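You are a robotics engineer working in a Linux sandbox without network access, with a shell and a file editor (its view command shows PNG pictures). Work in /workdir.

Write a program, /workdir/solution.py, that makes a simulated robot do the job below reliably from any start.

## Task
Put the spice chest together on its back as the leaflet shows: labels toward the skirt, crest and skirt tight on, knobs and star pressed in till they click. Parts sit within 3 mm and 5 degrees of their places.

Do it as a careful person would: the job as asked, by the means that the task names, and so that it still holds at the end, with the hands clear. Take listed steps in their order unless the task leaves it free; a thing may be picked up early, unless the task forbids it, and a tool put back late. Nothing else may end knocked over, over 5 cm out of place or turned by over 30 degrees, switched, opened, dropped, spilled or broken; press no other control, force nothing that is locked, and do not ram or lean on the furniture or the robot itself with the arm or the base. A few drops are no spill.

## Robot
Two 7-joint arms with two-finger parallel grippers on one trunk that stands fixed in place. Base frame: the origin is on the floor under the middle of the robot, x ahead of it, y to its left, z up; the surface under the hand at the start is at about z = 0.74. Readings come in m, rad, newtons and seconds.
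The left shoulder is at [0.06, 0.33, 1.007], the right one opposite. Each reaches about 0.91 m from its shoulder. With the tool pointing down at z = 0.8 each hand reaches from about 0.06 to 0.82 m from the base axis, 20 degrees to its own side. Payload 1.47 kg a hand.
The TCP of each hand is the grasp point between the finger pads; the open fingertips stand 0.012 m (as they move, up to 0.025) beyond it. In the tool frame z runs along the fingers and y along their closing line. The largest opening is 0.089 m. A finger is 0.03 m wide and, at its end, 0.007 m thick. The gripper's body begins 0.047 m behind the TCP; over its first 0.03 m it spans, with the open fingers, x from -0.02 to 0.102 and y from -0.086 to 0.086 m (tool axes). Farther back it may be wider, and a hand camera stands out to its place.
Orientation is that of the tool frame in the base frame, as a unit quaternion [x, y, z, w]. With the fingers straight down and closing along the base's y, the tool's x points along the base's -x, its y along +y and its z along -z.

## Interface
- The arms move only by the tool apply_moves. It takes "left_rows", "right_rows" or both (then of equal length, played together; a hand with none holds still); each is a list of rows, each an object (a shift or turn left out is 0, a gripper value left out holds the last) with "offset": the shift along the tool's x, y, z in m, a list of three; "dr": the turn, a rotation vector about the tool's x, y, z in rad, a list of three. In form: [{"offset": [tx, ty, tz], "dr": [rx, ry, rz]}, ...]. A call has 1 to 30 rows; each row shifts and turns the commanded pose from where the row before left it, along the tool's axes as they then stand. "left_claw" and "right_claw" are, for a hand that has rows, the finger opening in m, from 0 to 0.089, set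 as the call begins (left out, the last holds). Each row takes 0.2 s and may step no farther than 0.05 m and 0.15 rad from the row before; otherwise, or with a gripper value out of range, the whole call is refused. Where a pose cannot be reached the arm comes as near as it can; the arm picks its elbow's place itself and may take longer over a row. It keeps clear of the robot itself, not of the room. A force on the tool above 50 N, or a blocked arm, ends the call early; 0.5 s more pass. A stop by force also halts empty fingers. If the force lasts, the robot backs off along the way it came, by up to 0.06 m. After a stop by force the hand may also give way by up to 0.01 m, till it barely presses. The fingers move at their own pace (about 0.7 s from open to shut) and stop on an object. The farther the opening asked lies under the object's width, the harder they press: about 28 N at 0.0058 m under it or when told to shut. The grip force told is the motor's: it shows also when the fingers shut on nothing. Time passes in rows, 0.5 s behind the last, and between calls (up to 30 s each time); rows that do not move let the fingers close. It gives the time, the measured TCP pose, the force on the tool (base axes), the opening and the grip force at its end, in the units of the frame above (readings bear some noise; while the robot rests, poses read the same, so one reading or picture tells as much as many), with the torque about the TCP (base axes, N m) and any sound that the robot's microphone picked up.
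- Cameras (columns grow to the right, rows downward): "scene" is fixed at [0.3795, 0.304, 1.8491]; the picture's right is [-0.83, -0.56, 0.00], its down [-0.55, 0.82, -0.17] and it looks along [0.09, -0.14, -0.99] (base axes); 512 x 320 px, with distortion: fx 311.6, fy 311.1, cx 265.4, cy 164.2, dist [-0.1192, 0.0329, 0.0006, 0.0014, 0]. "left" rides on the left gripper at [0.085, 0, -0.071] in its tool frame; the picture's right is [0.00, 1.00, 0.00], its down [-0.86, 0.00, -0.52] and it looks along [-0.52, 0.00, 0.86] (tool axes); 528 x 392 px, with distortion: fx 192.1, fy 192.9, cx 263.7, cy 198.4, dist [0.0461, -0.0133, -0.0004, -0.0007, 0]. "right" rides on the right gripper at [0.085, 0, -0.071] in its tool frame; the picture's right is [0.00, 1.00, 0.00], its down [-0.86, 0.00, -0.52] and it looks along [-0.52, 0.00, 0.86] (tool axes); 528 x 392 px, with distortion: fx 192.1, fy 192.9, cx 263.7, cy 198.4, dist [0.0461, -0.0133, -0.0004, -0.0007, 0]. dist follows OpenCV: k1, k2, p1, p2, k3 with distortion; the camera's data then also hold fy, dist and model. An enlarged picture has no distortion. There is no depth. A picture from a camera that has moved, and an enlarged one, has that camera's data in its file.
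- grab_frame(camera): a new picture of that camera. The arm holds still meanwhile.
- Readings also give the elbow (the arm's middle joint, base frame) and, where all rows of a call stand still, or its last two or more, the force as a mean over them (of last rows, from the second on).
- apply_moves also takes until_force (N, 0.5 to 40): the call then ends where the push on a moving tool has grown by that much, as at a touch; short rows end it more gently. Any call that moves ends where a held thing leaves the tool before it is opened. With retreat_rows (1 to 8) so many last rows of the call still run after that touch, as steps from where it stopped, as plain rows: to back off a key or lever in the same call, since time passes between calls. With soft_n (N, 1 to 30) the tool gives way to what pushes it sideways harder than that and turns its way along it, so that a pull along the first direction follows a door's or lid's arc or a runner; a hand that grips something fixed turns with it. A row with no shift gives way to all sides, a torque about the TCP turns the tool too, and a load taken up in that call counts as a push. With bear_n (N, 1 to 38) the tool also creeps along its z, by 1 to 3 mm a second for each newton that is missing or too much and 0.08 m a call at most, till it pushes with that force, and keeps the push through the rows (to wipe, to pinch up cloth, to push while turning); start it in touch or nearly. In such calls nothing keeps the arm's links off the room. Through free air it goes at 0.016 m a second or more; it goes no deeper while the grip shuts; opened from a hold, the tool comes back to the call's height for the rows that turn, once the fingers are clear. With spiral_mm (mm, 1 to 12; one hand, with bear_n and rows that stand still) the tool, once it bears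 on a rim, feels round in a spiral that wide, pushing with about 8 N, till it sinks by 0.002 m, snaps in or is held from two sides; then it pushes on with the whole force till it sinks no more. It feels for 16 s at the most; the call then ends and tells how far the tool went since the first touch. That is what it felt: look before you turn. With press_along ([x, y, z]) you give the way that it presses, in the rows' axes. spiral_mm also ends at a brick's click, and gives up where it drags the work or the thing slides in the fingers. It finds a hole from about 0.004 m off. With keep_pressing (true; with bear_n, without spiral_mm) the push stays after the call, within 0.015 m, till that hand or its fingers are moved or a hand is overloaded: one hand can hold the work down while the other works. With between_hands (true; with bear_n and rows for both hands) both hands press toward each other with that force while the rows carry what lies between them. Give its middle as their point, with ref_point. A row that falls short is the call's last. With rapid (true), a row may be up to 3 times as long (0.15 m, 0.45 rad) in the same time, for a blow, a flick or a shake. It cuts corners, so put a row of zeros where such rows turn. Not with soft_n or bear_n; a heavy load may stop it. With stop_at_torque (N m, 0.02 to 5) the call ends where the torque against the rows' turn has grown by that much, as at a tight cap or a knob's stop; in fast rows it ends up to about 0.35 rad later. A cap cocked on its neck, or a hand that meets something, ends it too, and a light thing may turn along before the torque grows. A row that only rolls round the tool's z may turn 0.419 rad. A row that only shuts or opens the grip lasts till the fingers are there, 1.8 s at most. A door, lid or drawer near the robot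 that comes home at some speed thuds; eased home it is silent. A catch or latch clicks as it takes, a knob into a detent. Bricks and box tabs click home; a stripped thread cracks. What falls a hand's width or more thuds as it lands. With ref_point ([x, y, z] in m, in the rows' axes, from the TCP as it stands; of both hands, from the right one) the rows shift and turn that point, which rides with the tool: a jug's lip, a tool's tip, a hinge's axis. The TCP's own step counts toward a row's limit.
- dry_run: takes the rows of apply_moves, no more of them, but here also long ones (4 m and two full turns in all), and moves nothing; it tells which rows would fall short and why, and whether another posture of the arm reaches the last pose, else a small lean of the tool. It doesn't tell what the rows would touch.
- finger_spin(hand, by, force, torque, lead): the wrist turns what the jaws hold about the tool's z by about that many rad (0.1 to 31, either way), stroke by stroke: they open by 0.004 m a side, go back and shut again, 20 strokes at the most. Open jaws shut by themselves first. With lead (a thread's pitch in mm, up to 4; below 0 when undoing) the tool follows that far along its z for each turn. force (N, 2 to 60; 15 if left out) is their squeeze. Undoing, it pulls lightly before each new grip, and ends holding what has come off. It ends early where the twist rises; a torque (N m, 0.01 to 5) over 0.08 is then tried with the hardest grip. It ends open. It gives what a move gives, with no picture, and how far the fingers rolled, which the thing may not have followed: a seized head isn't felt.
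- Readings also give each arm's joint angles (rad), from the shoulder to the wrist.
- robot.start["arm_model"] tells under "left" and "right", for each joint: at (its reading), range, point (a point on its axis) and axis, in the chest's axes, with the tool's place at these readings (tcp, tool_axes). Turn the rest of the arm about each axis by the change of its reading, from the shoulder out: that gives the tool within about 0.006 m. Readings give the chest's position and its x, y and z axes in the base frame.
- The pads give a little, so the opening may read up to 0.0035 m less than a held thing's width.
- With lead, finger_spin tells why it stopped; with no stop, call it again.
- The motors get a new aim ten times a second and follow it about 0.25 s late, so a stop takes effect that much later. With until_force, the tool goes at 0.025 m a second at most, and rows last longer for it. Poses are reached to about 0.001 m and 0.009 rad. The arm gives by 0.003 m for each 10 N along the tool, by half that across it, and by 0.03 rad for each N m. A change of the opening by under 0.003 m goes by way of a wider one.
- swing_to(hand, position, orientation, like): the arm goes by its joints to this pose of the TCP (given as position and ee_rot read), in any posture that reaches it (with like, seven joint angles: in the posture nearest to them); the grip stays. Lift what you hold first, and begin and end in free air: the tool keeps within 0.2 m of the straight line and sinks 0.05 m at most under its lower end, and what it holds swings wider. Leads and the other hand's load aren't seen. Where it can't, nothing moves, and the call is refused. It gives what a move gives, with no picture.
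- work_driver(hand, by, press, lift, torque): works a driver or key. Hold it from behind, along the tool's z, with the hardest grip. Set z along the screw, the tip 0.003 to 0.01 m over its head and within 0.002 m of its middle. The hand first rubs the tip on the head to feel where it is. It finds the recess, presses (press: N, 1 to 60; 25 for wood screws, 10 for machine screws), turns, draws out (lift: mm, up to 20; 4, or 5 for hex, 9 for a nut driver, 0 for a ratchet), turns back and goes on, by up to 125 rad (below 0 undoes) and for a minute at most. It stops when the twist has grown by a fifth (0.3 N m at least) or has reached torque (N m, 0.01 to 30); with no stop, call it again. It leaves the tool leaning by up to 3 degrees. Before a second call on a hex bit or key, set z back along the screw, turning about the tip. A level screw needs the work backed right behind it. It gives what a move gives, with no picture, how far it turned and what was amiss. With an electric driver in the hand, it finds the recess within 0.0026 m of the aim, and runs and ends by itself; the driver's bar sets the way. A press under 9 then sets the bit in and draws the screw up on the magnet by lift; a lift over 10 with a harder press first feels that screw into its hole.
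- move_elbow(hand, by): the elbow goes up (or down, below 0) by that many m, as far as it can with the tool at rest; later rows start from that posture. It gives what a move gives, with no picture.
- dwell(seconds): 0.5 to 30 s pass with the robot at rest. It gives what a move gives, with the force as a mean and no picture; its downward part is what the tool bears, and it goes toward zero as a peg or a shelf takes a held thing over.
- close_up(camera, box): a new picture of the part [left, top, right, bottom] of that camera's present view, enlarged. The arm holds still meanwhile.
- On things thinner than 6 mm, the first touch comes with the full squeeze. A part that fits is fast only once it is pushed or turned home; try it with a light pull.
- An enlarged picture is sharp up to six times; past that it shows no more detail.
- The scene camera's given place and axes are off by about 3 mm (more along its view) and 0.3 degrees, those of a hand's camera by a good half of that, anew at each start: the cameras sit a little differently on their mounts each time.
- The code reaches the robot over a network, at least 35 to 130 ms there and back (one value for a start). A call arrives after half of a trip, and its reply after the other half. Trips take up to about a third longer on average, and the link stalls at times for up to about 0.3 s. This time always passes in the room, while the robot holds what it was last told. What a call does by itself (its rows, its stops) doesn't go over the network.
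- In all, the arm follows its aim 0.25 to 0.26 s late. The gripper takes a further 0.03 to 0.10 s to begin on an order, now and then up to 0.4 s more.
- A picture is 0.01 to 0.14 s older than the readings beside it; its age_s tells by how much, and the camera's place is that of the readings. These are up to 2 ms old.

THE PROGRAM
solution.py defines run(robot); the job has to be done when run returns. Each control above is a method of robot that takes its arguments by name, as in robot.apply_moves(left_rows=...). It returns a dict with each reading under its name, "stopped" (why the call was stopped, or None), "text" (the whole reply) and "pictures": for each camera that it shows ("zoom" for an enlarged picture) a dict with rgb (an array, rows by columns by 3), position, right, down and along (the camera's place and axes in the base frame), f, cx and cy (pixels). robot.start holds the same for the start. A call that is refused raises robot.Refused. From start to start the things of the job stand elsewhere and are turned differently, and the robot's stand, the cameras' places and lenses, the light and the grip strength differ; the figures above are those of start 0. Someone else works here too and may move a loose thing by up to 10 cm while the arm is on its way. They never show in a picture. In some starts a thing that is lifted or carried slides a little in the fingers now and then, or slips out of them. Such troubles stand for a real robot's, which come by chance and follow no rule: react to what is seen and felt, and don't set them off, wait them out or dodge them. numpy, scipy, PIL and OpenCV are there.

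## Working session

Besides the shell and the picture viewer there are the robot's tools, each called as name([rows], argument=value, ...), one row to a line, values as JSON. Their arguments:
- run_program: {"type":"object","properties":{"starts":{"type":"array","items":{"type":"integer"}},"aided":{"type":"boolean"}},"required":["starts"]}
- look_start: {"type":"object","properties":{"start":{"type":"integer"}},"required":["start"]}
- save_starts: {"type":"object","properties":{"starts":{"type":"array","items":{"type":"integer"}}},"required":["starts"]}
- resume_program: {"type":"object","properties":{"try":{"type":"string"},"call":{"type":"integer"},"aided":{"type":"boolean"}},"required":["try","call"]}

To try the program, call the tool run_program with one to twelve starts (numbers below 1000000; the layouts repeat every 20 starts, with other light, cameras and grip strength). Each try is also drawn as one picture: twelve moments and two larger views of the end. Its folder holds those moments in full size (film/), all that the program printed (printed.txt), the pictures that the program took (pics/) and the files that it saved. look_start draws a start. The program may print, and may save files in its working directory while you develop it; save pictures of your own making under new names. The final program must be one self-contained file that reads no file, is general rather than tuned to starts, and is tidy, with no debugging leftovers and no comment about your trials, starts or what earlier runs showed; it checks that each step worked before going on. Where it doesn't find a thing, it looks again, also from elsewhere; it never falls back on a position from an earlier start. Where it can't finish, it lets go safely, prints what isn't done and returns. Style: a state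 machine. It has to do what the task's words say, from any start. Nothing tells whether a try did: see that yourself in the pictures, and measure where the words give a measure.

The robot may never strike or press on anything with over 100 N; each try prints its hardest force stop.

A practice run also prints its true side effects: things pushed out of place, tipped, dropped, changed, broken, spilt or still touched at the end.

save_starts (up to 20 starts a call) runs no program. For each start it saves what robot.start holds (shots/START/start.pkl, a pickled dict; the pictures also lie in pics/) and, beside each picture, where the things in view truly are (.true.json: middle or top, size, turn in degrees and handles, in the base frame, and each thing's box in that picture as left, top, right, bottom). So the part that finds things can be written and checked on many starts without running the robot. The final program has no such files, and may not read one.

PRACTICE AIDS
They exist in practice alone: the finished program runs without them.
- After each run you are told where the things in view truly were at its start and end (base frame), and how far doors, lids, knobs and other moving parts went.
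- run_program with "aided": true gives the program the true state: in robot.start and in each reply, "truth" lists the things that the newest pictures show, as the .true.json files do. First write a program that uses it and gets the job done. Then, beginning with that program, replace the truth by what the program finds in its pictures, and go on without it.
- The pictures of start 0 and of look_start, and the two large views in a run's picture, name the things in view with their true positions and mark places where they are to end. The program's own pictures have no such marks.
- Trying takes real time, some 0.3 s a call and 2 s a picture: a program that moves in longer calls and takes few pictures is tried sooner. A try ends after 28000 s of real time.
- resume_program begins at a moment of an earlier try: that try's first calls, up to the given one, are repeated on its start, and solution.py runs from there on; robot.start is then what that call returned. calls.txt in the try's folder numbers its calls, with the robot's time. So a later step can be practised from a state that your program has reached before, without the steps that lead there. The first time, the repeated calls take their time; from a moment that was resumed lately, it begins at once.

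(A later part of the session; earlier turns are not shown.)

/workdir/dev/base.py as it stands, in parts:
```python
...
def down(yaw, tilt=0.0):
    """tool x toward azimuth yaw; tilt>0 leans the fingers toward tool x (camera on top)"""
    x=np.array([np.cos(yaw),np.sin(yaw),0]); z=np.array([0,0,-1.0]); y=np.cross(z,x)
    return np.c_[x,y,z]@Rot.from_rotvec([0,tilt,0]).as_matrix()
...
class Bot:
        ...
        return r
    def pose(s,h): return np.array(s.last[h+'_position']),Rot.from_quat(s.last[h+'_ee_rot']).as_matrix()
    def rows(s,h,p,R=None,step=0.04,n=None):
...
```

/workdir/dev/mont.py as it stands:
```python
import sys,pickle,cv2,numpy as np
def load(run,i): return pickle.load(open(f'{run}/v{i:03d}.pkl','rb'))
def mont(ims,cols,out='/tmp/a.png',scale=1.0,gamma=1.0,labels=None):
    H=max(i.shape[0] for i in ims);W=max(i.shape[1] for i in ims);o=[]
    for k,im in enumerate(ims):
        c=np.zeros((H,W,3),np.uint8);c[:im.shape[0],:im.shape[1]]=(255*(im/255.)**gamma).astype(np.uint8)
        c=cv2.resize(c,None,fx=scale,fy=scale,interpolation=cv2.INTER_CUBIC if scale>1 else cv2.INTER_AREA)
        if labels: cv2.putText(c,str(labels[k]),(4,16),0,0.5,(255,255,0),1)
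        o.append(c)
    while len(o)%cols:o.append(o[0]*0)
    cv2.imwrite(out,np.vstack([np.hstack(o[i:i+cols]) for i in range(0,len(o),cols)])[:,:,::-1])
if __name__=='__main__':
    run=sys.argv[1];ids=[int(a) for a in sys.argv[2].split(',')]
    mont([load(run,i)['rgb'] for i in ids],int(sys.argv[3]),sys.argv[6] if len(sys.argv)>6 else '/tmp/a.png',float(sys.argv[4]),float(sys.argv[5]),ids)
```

View /tmp/a.png

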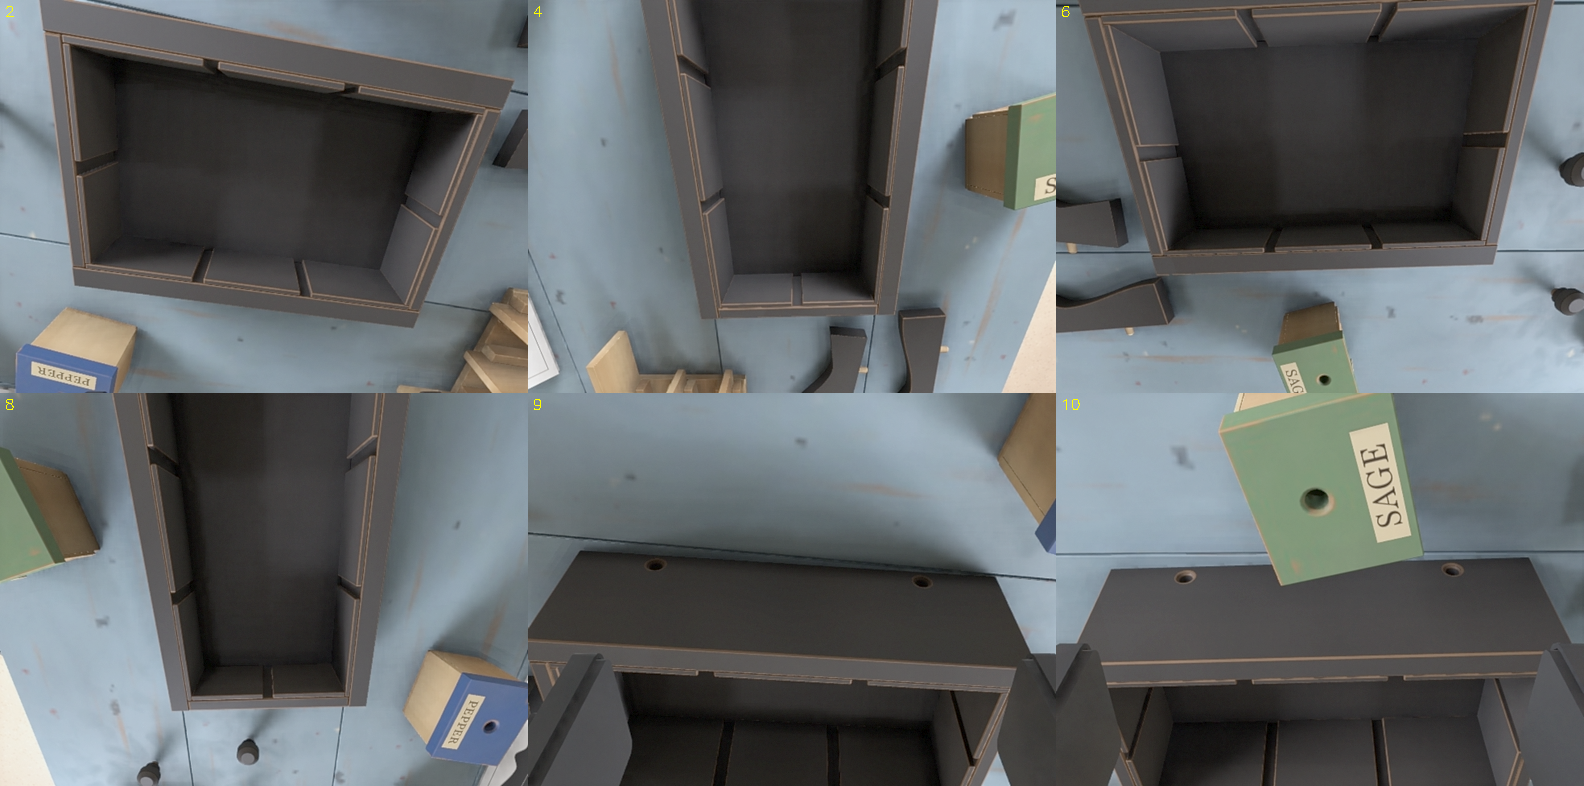

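View /tmp/b.png

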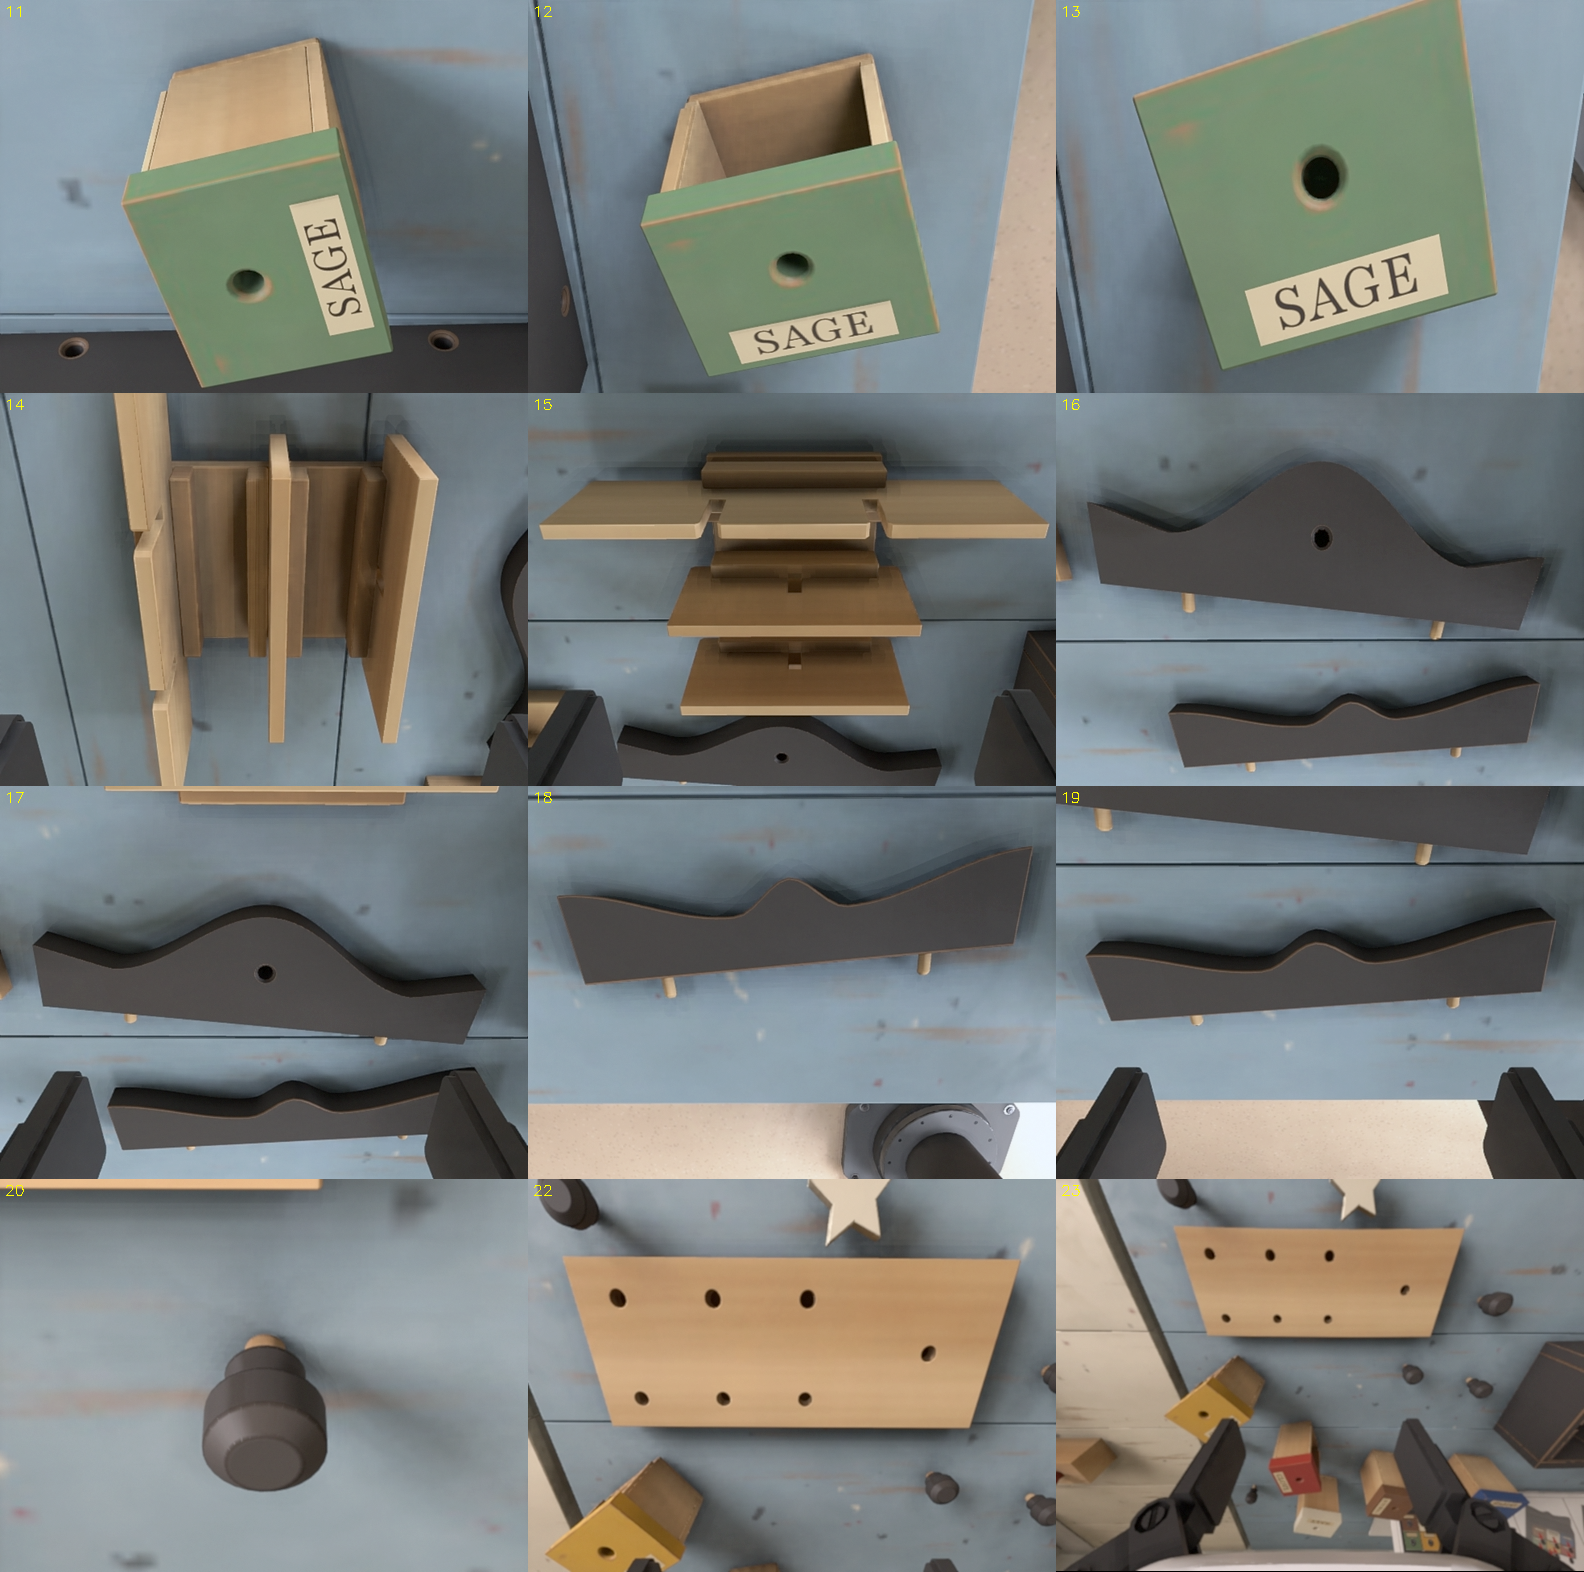

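View /tmp/c.png

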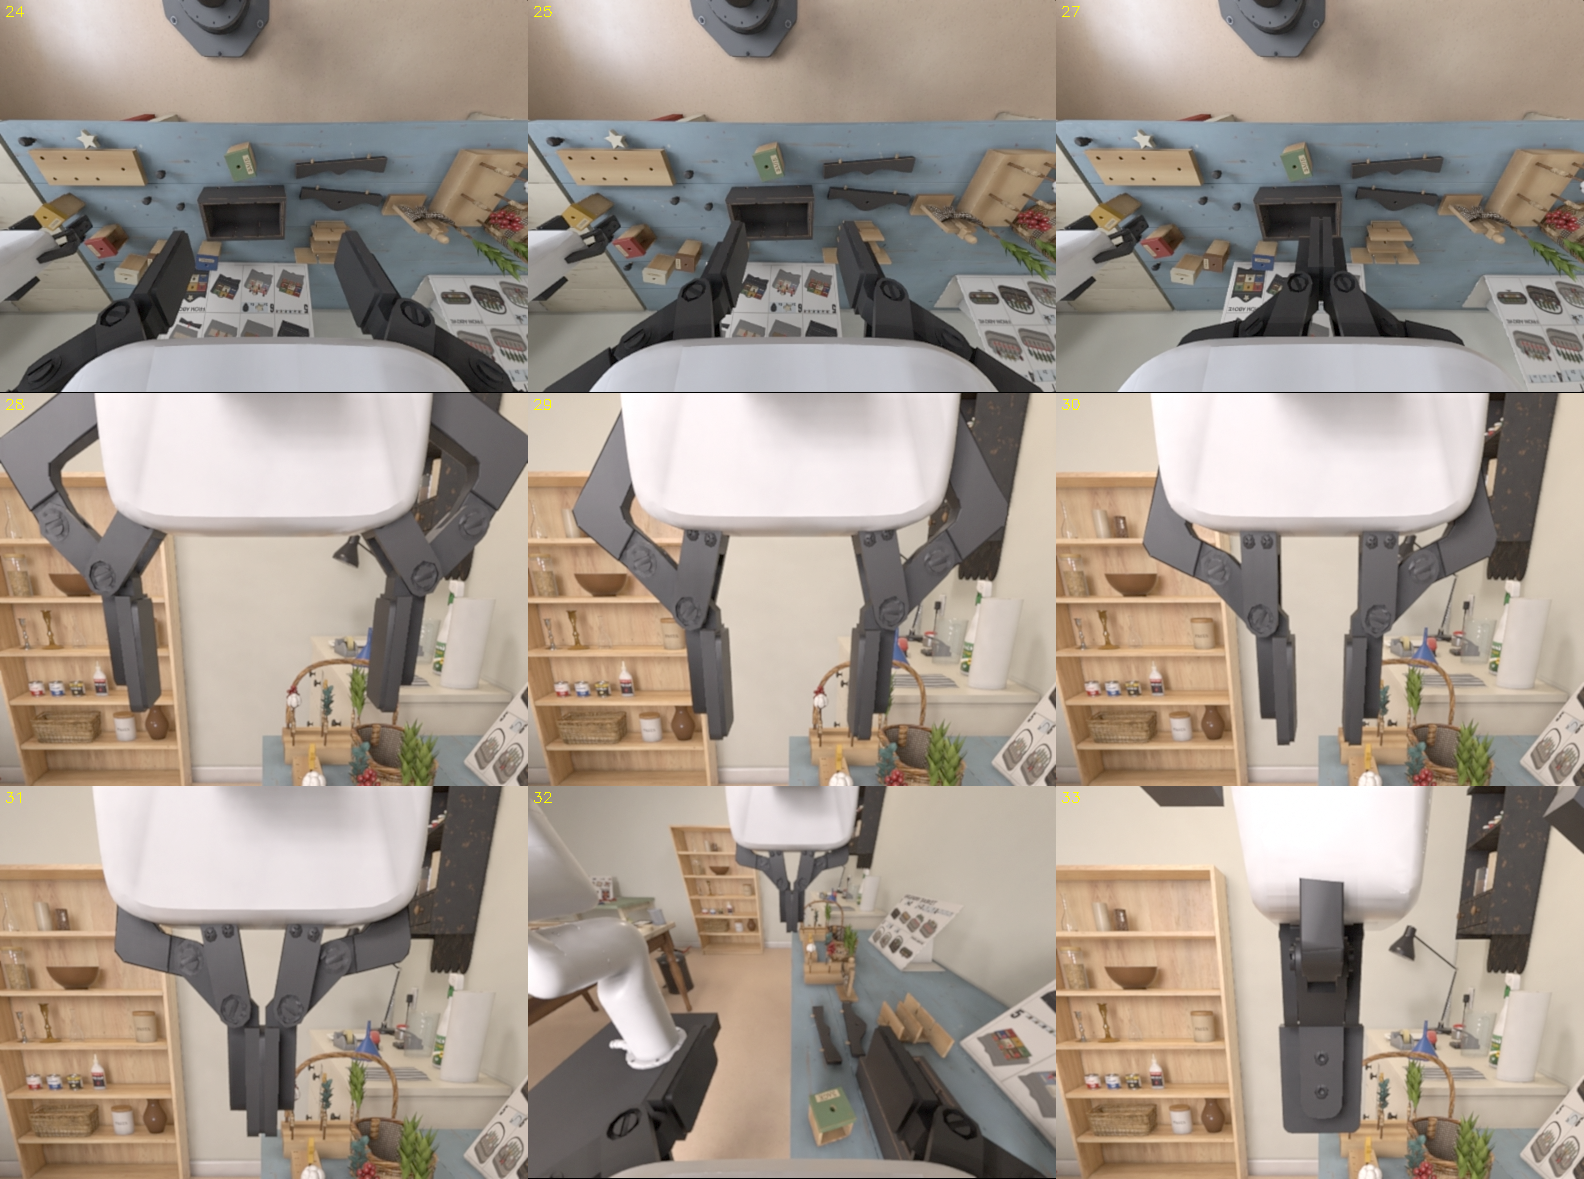

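```bash
cd /workdir; cat > dev/vis0.py <<'E'
import numpy as np,cv2,pickle
from scipy.spatial.transform import Rotation as Rot
from mont import load,mont
def Rz(a): return Rot.from_rotvec([0,0,a]).as_matrix()
class Cam:
    def __init__(s,d,corr=None):
        s.rgb=d['rgb']; s.p=np.array(d['position'],float); R=np.c_[d['right'],d['down'],d['along']]
        u,_,v=np.linalg.svd(R); s.R=u@v
        if corr is not None: s.p=s.p+s.R@corr[:3]; s.R=s.R@Rot.from_rotvec(corr[3:]).as_matrix()
        s.f=np.array([d['f'],d.get('fy',d['f'])]); s.c=np.array([d['cx'],d['cy']]); s.k=np.array(d['dist']) if 'dist' in d else np.zeros(5)
    def proj(s,P):
        q=(np.asarray(P)-s.p)@s.R; x=q[...,0]/q[...,2]; y=q[...,1]/q[...,2]; r=x*x+y*y; k1,k2,p1,p2,k3=s.k
        g=1+r*(k1+r*(k2+r*k3))
        return np.stack([x*g+2*p1*x*y+p2*(r+2*x*x),y*g+p1*(r+2*y*y)+2*p2*x*y],-1)*s.f+s.c
    def ray(s,uv):
        K=np.array([[s.f[0],0,s.c[0]],[0,s.f[1],s.c[1]],[0,0,1]]); uv=np.array(uv,float)
        n=cv2.undistortPointsIter(uv.reshape(-1,1,2),K,s.k,None,None,(3,30,1e-9)).reshape(-1,2)
        return (np.c_[n,np.ones(len(n))]@s.R.T).reshape(uv.shape[:-1]+(3,))
    def onz(s,uv,z):
        r=s.ray(uv); return s.p+r*((z-s.p[2])/r[...,2:3])
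    def ortho(s,o,ex,ey,xr,yr,res):
        X,Y=np.meshgrid(np.arange(xr[0],xr[1],res),np.arange(yr[1],yr[0],-res))
        uv=s.proj(np.array(o)+X[...,None]*ex+Y[...,None]*ey).astype(np.float32)
        return cv2.remap(s.rgb,uv[...,0],uv[...,1],cv2.INTER_CUBIC)
def grid(im,xr,yr,res,step=0.01,gamma=0.7):
    im=(255*(im/255.)**gamma).astype(np.uint8).copy(); ov=im.copy()
    for x in np.arange(np.ceil(xr[0]/step),np.floor(xr[1]/step)+1)*step:
        u=int(round((x-xr[0])/res)); cv2.line(ov,(u,0),(u,im.shape[0]),(255,255,0),1); cv2.putText(im,f'{x*1000:.0f}',(u+2,12),0,0.35,(255,0,0),1);cv2.putText(ov,f'{x*1000:.0f}',(u+2,12),0,0.35,(255,0,0),1)
    for y in np.arange(np.ceil(yr[0]/step),np.floor(yr[1]/step)+1)*step:
        v=int(round((yr[1]-y)/res)); cv2.line(ov,(0,v),(im.shape[1],v),(255,255,0),1); cv2.putText(im,f'{y*1000:.0f}',(2,v-2),0,0.35,(255,0,0),1); cv2.putText(ov,f'{y*1000:.0f}',(2,v-2),0,0.35,(255,0,0),1)
    return cv2.addWeighted(im,0.7,ov,0.3,0)
E
cat > dev/cal0.py <<'E'
from vis0 import *
from scipy.optimize import least_squares
run='../runs/004_start4'
ids=list(range(1,20))
D=[load(run,i) for i in ids]
# match on table-plane and case-top orthophotos with SIFT, then bundle adjust
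sift=cv2.SIFT_create(contrastThreshold=0.01)
obs=[]
F=[]
res=0.0004; xr=(0.35,0.9); yr=(-0.15,0.6)
for d in D:
    c=Cam(d); im=c.ortho([0,0,.74],np.array([1,0,0]),np.array([0,1,0]),xr,yr,res)
    g=cv2.cvtColor(im,cv2.COLOR_RGB2GRAY); m=cv2.erode((g>0).astype(np.uint8),np.ones((25,25)))
    k,de=sift.detectAndCompute(g,m); P=np.array([[xr[0]+p.pt[0]*res,yr[1]-p.pt[1]*res,.74] for p in k])
    F.append((P,c.proj(P),de,np.array([p.size for p in k])))
M=[]
zo=[i for i,d in enumerate(D) if 'dist' not in d]
for a in zo:
  for b in zo:
    if b<=a: continue
    ms=cv2.BFMatcher().knnMatch(F[a][2],F[b][2],k=2)
    for m,n in ms:
        if m.distance<0.7*n.distance and np.linalg.norm(F[a][0][m.queryIdx]-F[b][0][m.trainIdx])<0.008 and F[a][3][m.queryIdx]<20: M.append((a,b,*F[a][1][m.queryIdx],*F[b][1][m.trainIdx]))
M=np.array(M);print(len(M))
def f(x):
    C=[Cam(d,x[:6]) for d in D]; out=np.zeros((len(M),2))
    for i in zo:
        s=M[:,0]==i
        if s.any(): out[s]+=C[i].onz(M[s,2:4],.74)[:,:2]
        s=M[:,1]==i
        if s.any(): out[s]-=C[i].onz(M[s,4:6],.74)[:,:2]
    return out.ravel()*1000
r=least_squares(f,np.zeros(6),loss='cauchy',f_scale=0.3,x_scale=1e-3); print(r.x*1000,np.median(abs(r.fun)),np.median(abs(f(np.zeros(6)))))
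print(np.sqrt(np.diag(np.linalg.inv(r.jac.T@r.jac)))*300)
np.save('/tmp/corr4L.npy',r.x)
e=r.fun.reshape(-1,2)
for a in zo:
  for b in zo:
    s=(M[:,0]==a)&(M[:,1]==b)
    if s.sum()>5: print(ids[a],ids[b],s.sum(),np.median(e[s],0).round(2))
E
cd dev; python3 cal0.py
```

```text
446
[-0.35596399  0.03629795 -4.96664401  0.56888231 -1.33846944  1.0462225 ] 0.33835927123528065 2.039642333984293
[0.11304579 0.14120594 0.05440792 0.47117197 0.36393504 0.20643075]
2 4 12 [0.11 0.37]
2 8 10 [0.31 0.01]
4 6 95 [0.35 0.28]
4 8 52 [0.41 0.17]
4 11 6 [0.29 0.06]
4 17 8 [0.06 0.22]
4 19 11 [ 0.12 -0.07]
6 8 87 [ 0.02 -0.26]
6 10 6 [ 0.43 -0.39]
6 17 7 [-0.04  0.29]
6 19 6 [ 0.13 -0.08]
10 11 15 [0.12 0.24]
16 17 17 [0.26 0.66]
16 18 9 [-4.   -0.03]
16 19 29 [ 0.55 -0.59]
17 19 12 [ 0.04 -0.36]
18 19 11 [ 0.15 -0.25]
```

```bash
cd /workdir/dev; cat >> cal0.py <<'E'
def mk(d,x,mode):
    c=Cam(d,x[:6])
    if mode>=1: c.c=c.c+x[7:9]*1000
    if mode>=2: c.f=c.f*(1+x[9])
    return c
for mode in (0,1,2):
    def f(x):
        C=[mk(d,x,mode) for d in D]; out=np.zeros((len(M),2))
        for i in zo:
            s=M[:,0]==i
            if s.any(): out[s]+=C[i].onz(M[s,2:4],.74+x[6])[:,:2]
            s=M[:,1]==i
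            if s.any(): out[s]-=C[i].onz(M[s,4:6],.74+x[6])[:,:2]
        return np.r_[out.ravel()*1000,x*1]
    r=least_squares(f,np.zeros(10),loss='cauchy',f_scale=0.3,x_scale=1e-3); print(mode,(r.x*1000).round(2),np.median(abs(r.fun)),r.cost)
for d in D[:8]: print(d['f'],d['cx'],d['cy'],d['position'],d['state']['left_position'],d['along'],d['state']['left_ee_rot'])
E
python3 cal0.py | tail -11
cat > m1.py <<'E'
from vis0 import *
run='../runs/004_start4'; corr=np.load('/tmp/corr4L.npy')
R=Rz(np.radians(-88)); ims=[]
for i in (2,4,6,8):
    xr=(-.11,.11);yr=(-.07,.07);res=0.00028
    ims.append(grid(Cam(load(run,i),corr).ortho([.606,.148,.802],R[:,0],R[:,1],xr,yr,res),xr,yr,res))
mont(ims,2)
E
python3 m1.py
```

```text
0 [-0.35 -0.17 -4.67  0.48 -1.36  1.06 -0.34  0.    0.    0.  ] 0.3359988571664946 51.48293053490537
1 [-0.35 -0.43 -4.39  1.19 -1.21  1.31 -0.65  0.13 -0.41  0.  ] 0.3273679842115407 51.25047577074885
2 [-0.3  -1.   -5.01 -0.71 -1.27  1.1  -1.39  0.1   0.1   4.94] 0.32892515218721496 50.762234684760735
192.1 263.7 198.4 [0.5682 0.1404 0.9989] [0.6519, 0.1547, 0.9286] [ 0.5085  0.0893 -0.8564] [-0.086, 0.996, 0.0, 0.0]
377.5 261.1 329.4 [0.5681 0.1404 0.9988] [0.6519, 0.1547, 0.9286] [ 0.5084  0.0894 -0.8564] [-0.086, 0.996, 0.0, 0.0]
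192.1 263.7 198.4 [0.6049 0.1497 0.9999] [0.6041, 0.2344, 0.9293] [-0.0052  0.5152 -0.857 ] [0.709, -0.705, -0.001, 0.002]
338.0 267.2 339.2 [0.605  0.1497 0.9999] [0.6041, 0.2344, 0.9293] [-0.0051  0.5153 -0.857 ] [0.709, -0.705, -0.001, 0.002]
192.1 263.7 198.4 [0.6066 0.148  1.0008] [0.5218, 0.1484, 0.9298] [-0.5119  0.0024 -0.859 ] [1.0, -0.002, 0.004, -0.001]
343.4 263.0 344.6 [0.6066 0.148  1.0007] [0.5218, 0.1484, 0.9298] [-0.512   0.0026 -0.8589] [1.0, -0.002, 0.004, -0.001]
192.1 263.7 198.4 [0.606  0.1459 1.0011] [0.6058, 0.0608, 0.9304] [-0.0033 -0.5155 -0.8569] [0.707, 0.707, -0.001, -0.002]
340.1 262.1 341.3 [0.6062 0.1459 1.0012] [0.6058, 0.0608, 0.9304] [-0.0032 -0.5157 -0.8568] [0.707, 0.707, -0.001, -0.002]
```

View /tmp/a.png

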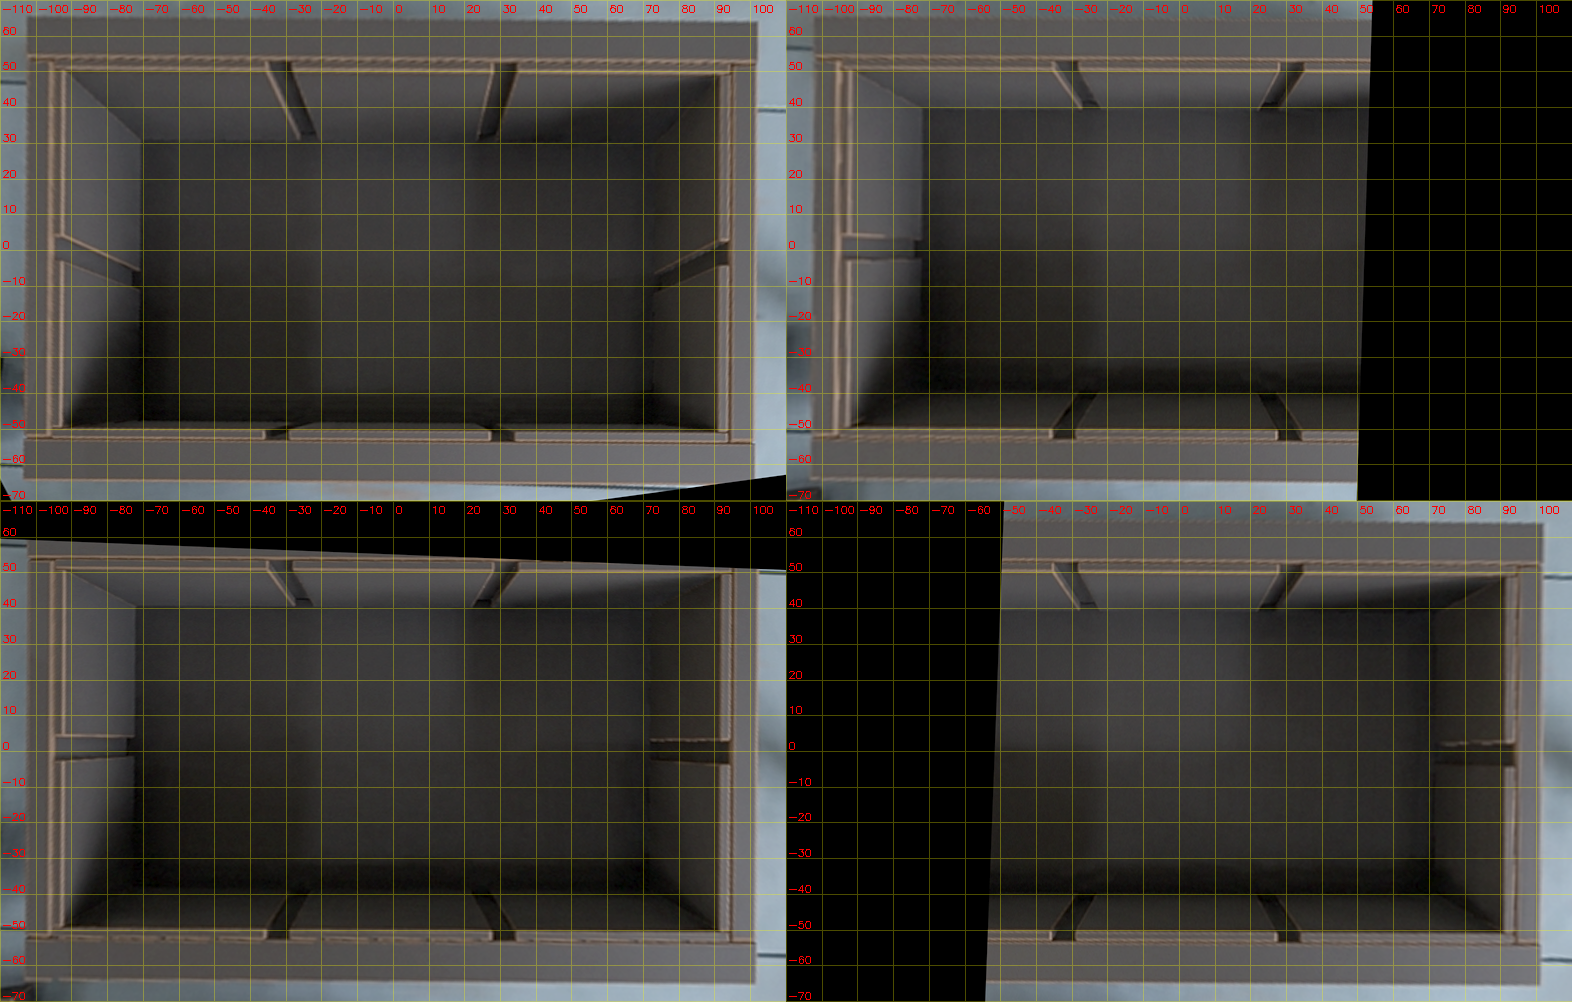

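```bash
cd /workdir/dev; cat > m2.py <<'E'
from vis0 import *
run='../runs/004_start4'; corr=np.load('/tmp/corr4L.npy'); C=lambda i: Cam(load(run,i),corr); Z=np.array([0,0,1.])
ims=[]
def add(i,o,ex,ey,xr,yr,res=0.00028,step=0.01): ims.append(grid(C(i).ortho(o,ex,ey,xr,yr,res),xr,yr,res,step))
R=Rz(np.radians(-96)); add(16,[.577,.394,.756],R[:,0],R[:,1],(-.11,.11),(-.04,.04))
R=Rz(np.radians(-85)); add(18,[.485,.376,.756],R[:,0],R[:,1],(-.11,.11),(-.04,.04))
R=Rz(np.radians(-96)); add(16,[.577,.394,.748],R[:,0],R[:,1],(-.11,.11),(-.04,.04))
R=Rz(np.radians(-85)); add(18,[.485,.376,.748],R[:,0],R[:,1],(-.11,.11),(-.04,.04))
R=Rz(np.radians(-88)); add(9,np.array([.606,.148,.74])+R[:,1]*.065,R[:,0],Z,(-.11,.11),(-.01,.07))
add(10,np.array([.606,.148,.74])-R[:,1]*.065,R[:,0],Z,(-.11,.11),(-.01,.07))
R=Rz(np.radians(-90)); add(15,[.757,.385,.74],R[:,0],Z,(-.11,.11),(-.01,.07)); add(15,[.713,.385,.74],R[:,0],Z,(-.11,.11),(-.01,.07))
mont(ims,2)
ims=[]
R=Rz(np.radians(-165)); o=np.array([.462,.150,.74])
k=dict(res=0.00016,step=0.005)
add(13,o+Z*.068,R[:,0],R[:,1],(-.04,.04),(-.04,.04),**k)
add(11,o+R[:,0]*.0275,R[:,1],Z,(-.04,.04),(-.005,.075),**k)
add(12,o+R[:,1]*.0225,R[:,0],Z,(-.04,.04),(-.005,.075),**k)
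add(11,o,R[:,0],R[:,1],(-.04,.04),(-.04,.04),**k)
add(12,o,R[:,0],R[:,1],(-.04,.04),(-.04,.04),**k)
add(12,o+R[:,1]*.025,R[:,0],Z,(-.04,.04),(-.005,.075),**k)
mont(ims,3,'/tmp/b.png')
E
python3 m2.py
```

```text
(no output)
```

View /tmp/a.png

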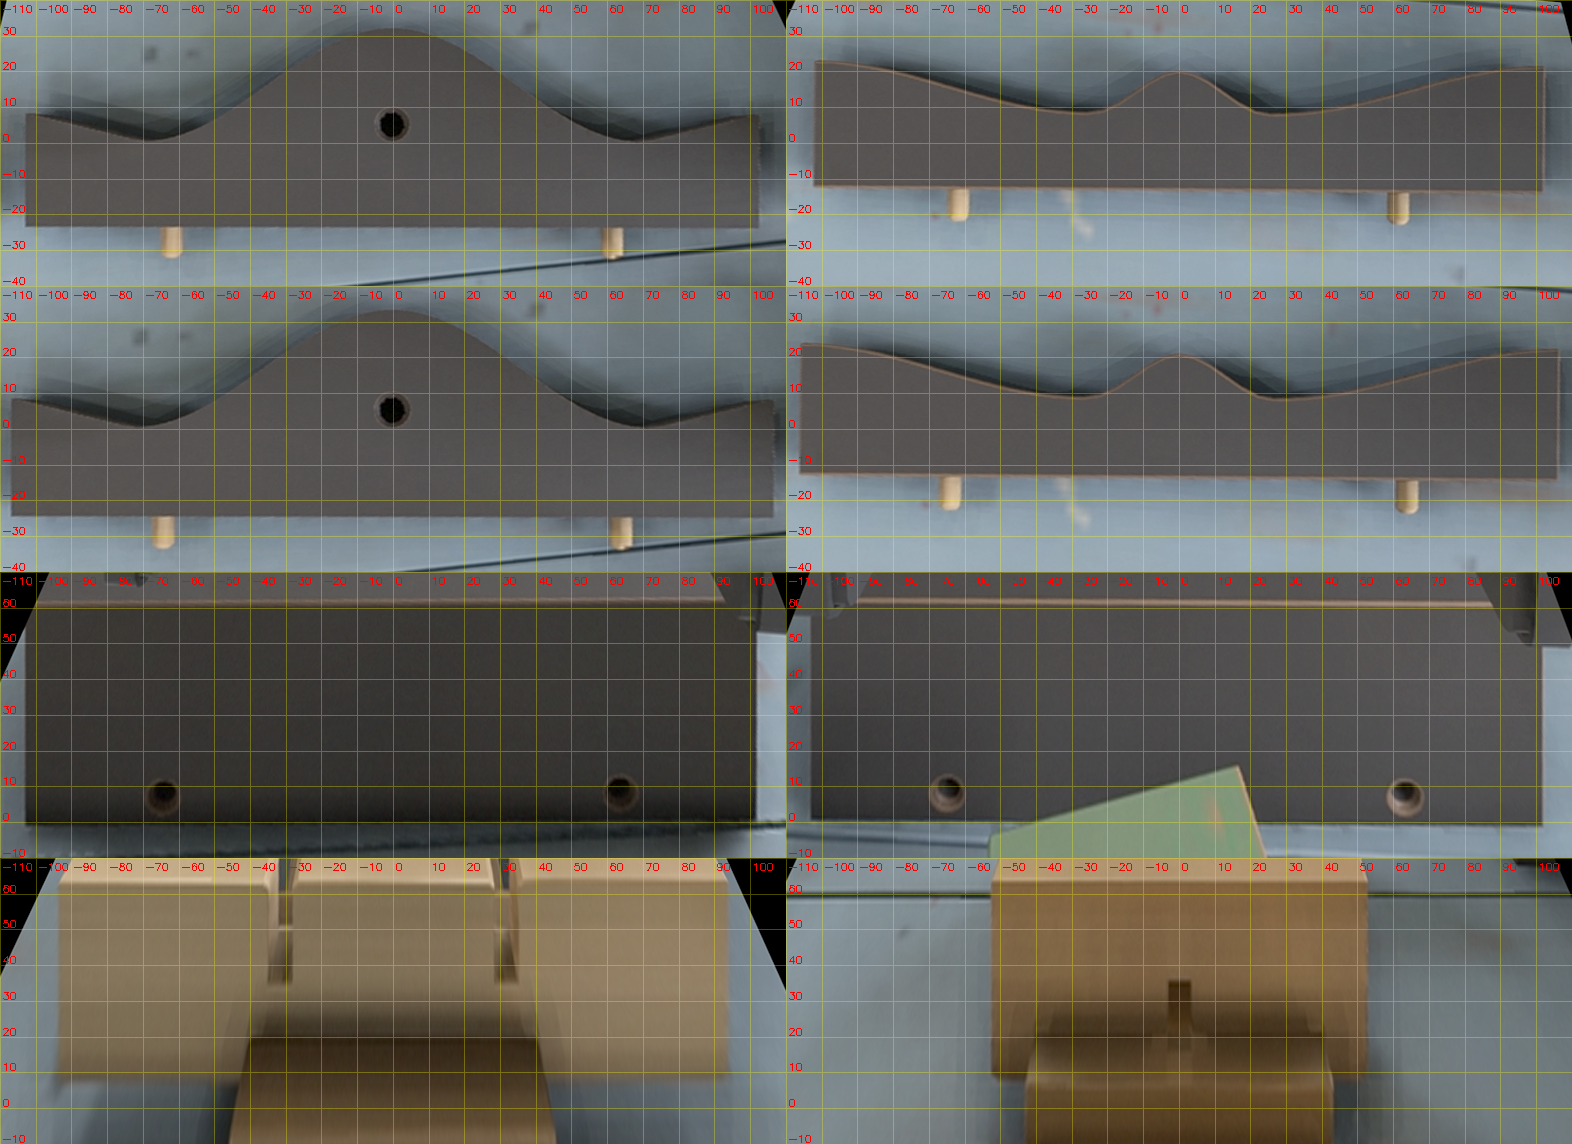

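View /tmp/b.png

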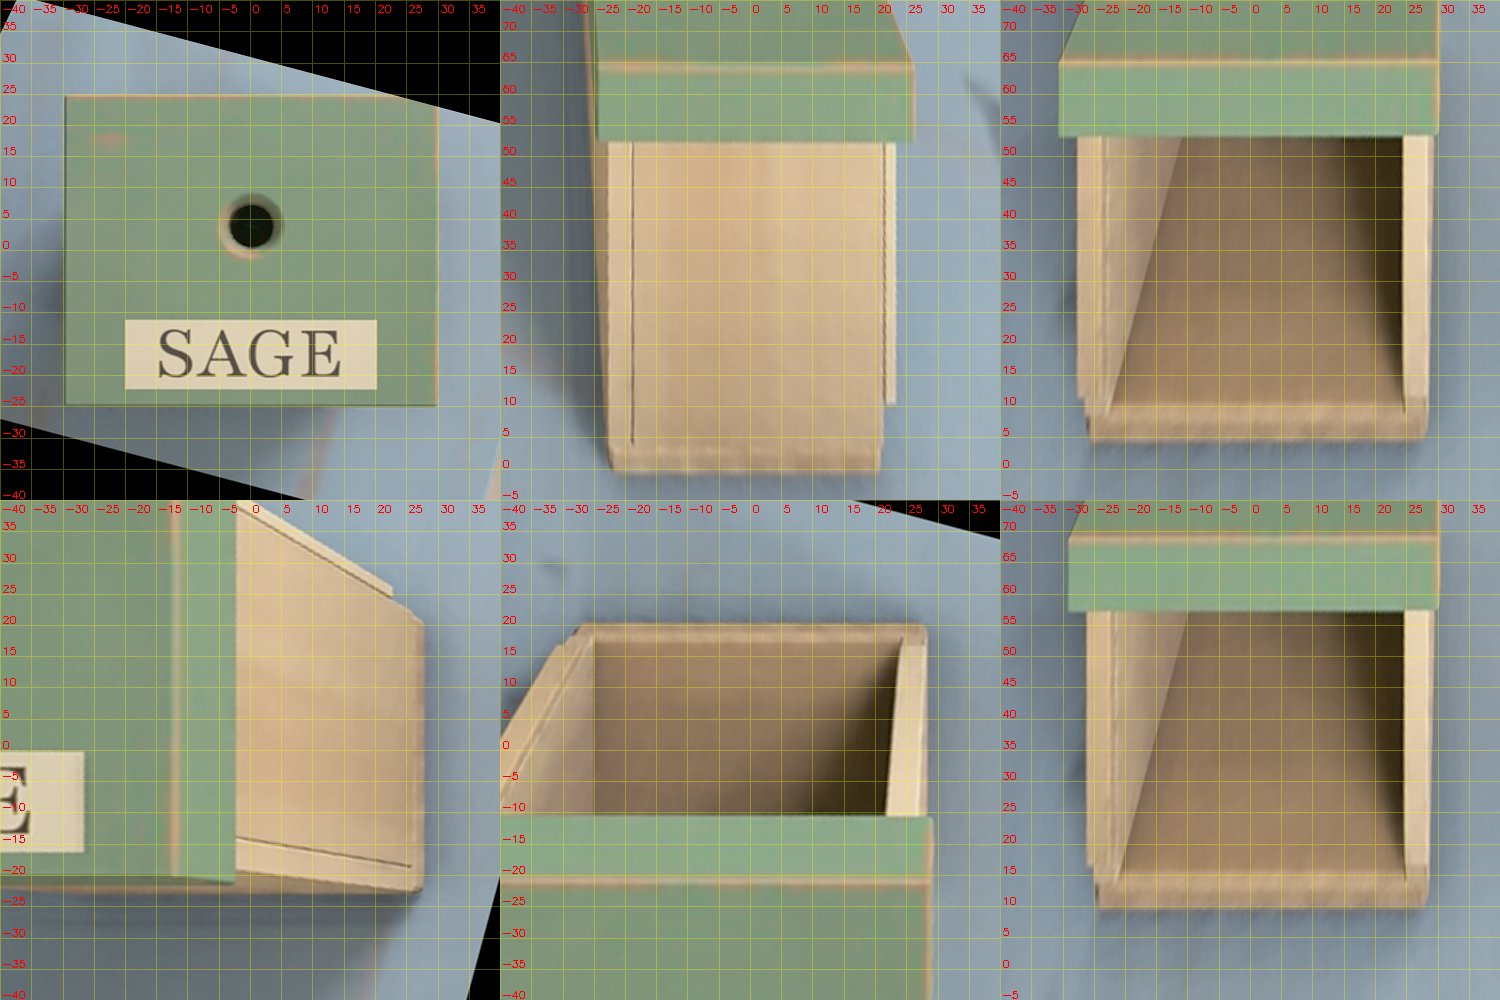

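```bash
cd /workdir
ls -la --time-style=full-iso runs/004_start4 | awk '{print $7,$9}' | cut -c1-8,19- | tr '\n' ' '
```

```text
  17:56:36 . 17:54:13 .. 00:00:00 calls.txt 17:56:36 film 00:00:00 film.png 17:56:24 pics 17:55:56 printed.txt 17:54:13 solution.py 17:54:21 v001.pkl 17:54:22 v002.pkl 17:54:27 v003.pkl 17:54:28 v004.pkl 17:54:33 v005.pkl 17:54:33 v006.pkl 17:54:38 v007.pkl 17:54:38 v008.pkl 17:54:43 v009.pkl 17:54:51 v010.pkl 17:54:54 v011.pkl 17:54:59 v012.pkl 17:55:02 v013.pkl 17:55:05 v014.pkl 17:55:09 v015.pkl 17:55:13 v016.pkl 17:55:15 v017.pkl 17:55:19 v018.pkl 17:55:21 v019.pkl 17:55:25 v020.pkl 17:55:26 v021.pkl 17:55:29 v022.pkl 17:55:29 v023.pkl 17:55:40 v024.pkl 17:55:42 v025.pkl 17:55:45 v026.pkl 17:55:48 v027.pkl 17:56:10 v028.pkl 17:56:13 v029.pkl 17:56:16 v030.pkl 17:56:18 v031.pkl 17:56:19 v032.pkl 17:56:24 v033.pkl 17:56:24 v034.pkl 
```

```bash
cd /workdir/dev; python3 - <<'E'
from vis0 import *
import json
ims=[];lab=[]
for s in range(20):
    d=pickle.load(open(f'../shots/{s}/start.pkl','rb'))
    th=json.load(open(f'../shots/{s}/pics/000_scene.true.json'))['things']+json.load(open(f'../shots/{s}/pics/000_left.true.json'))['things']
    c=[t for t in th if t['name'].startswith('long')][0]['centre']
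    P=d['right'] if 'right' in d else d['pictures']['right']
    im=Cam(P).ortho([c[0],c[1],.75],np.array([0,-1,0]),np.array([1,0,0]),(0.15,0.85),(-0.42,0.12),0.0022)
    ims.append(im);lab.append(s)
mont(ims,5,labels=lab)
E
```

```text
(no output)
```

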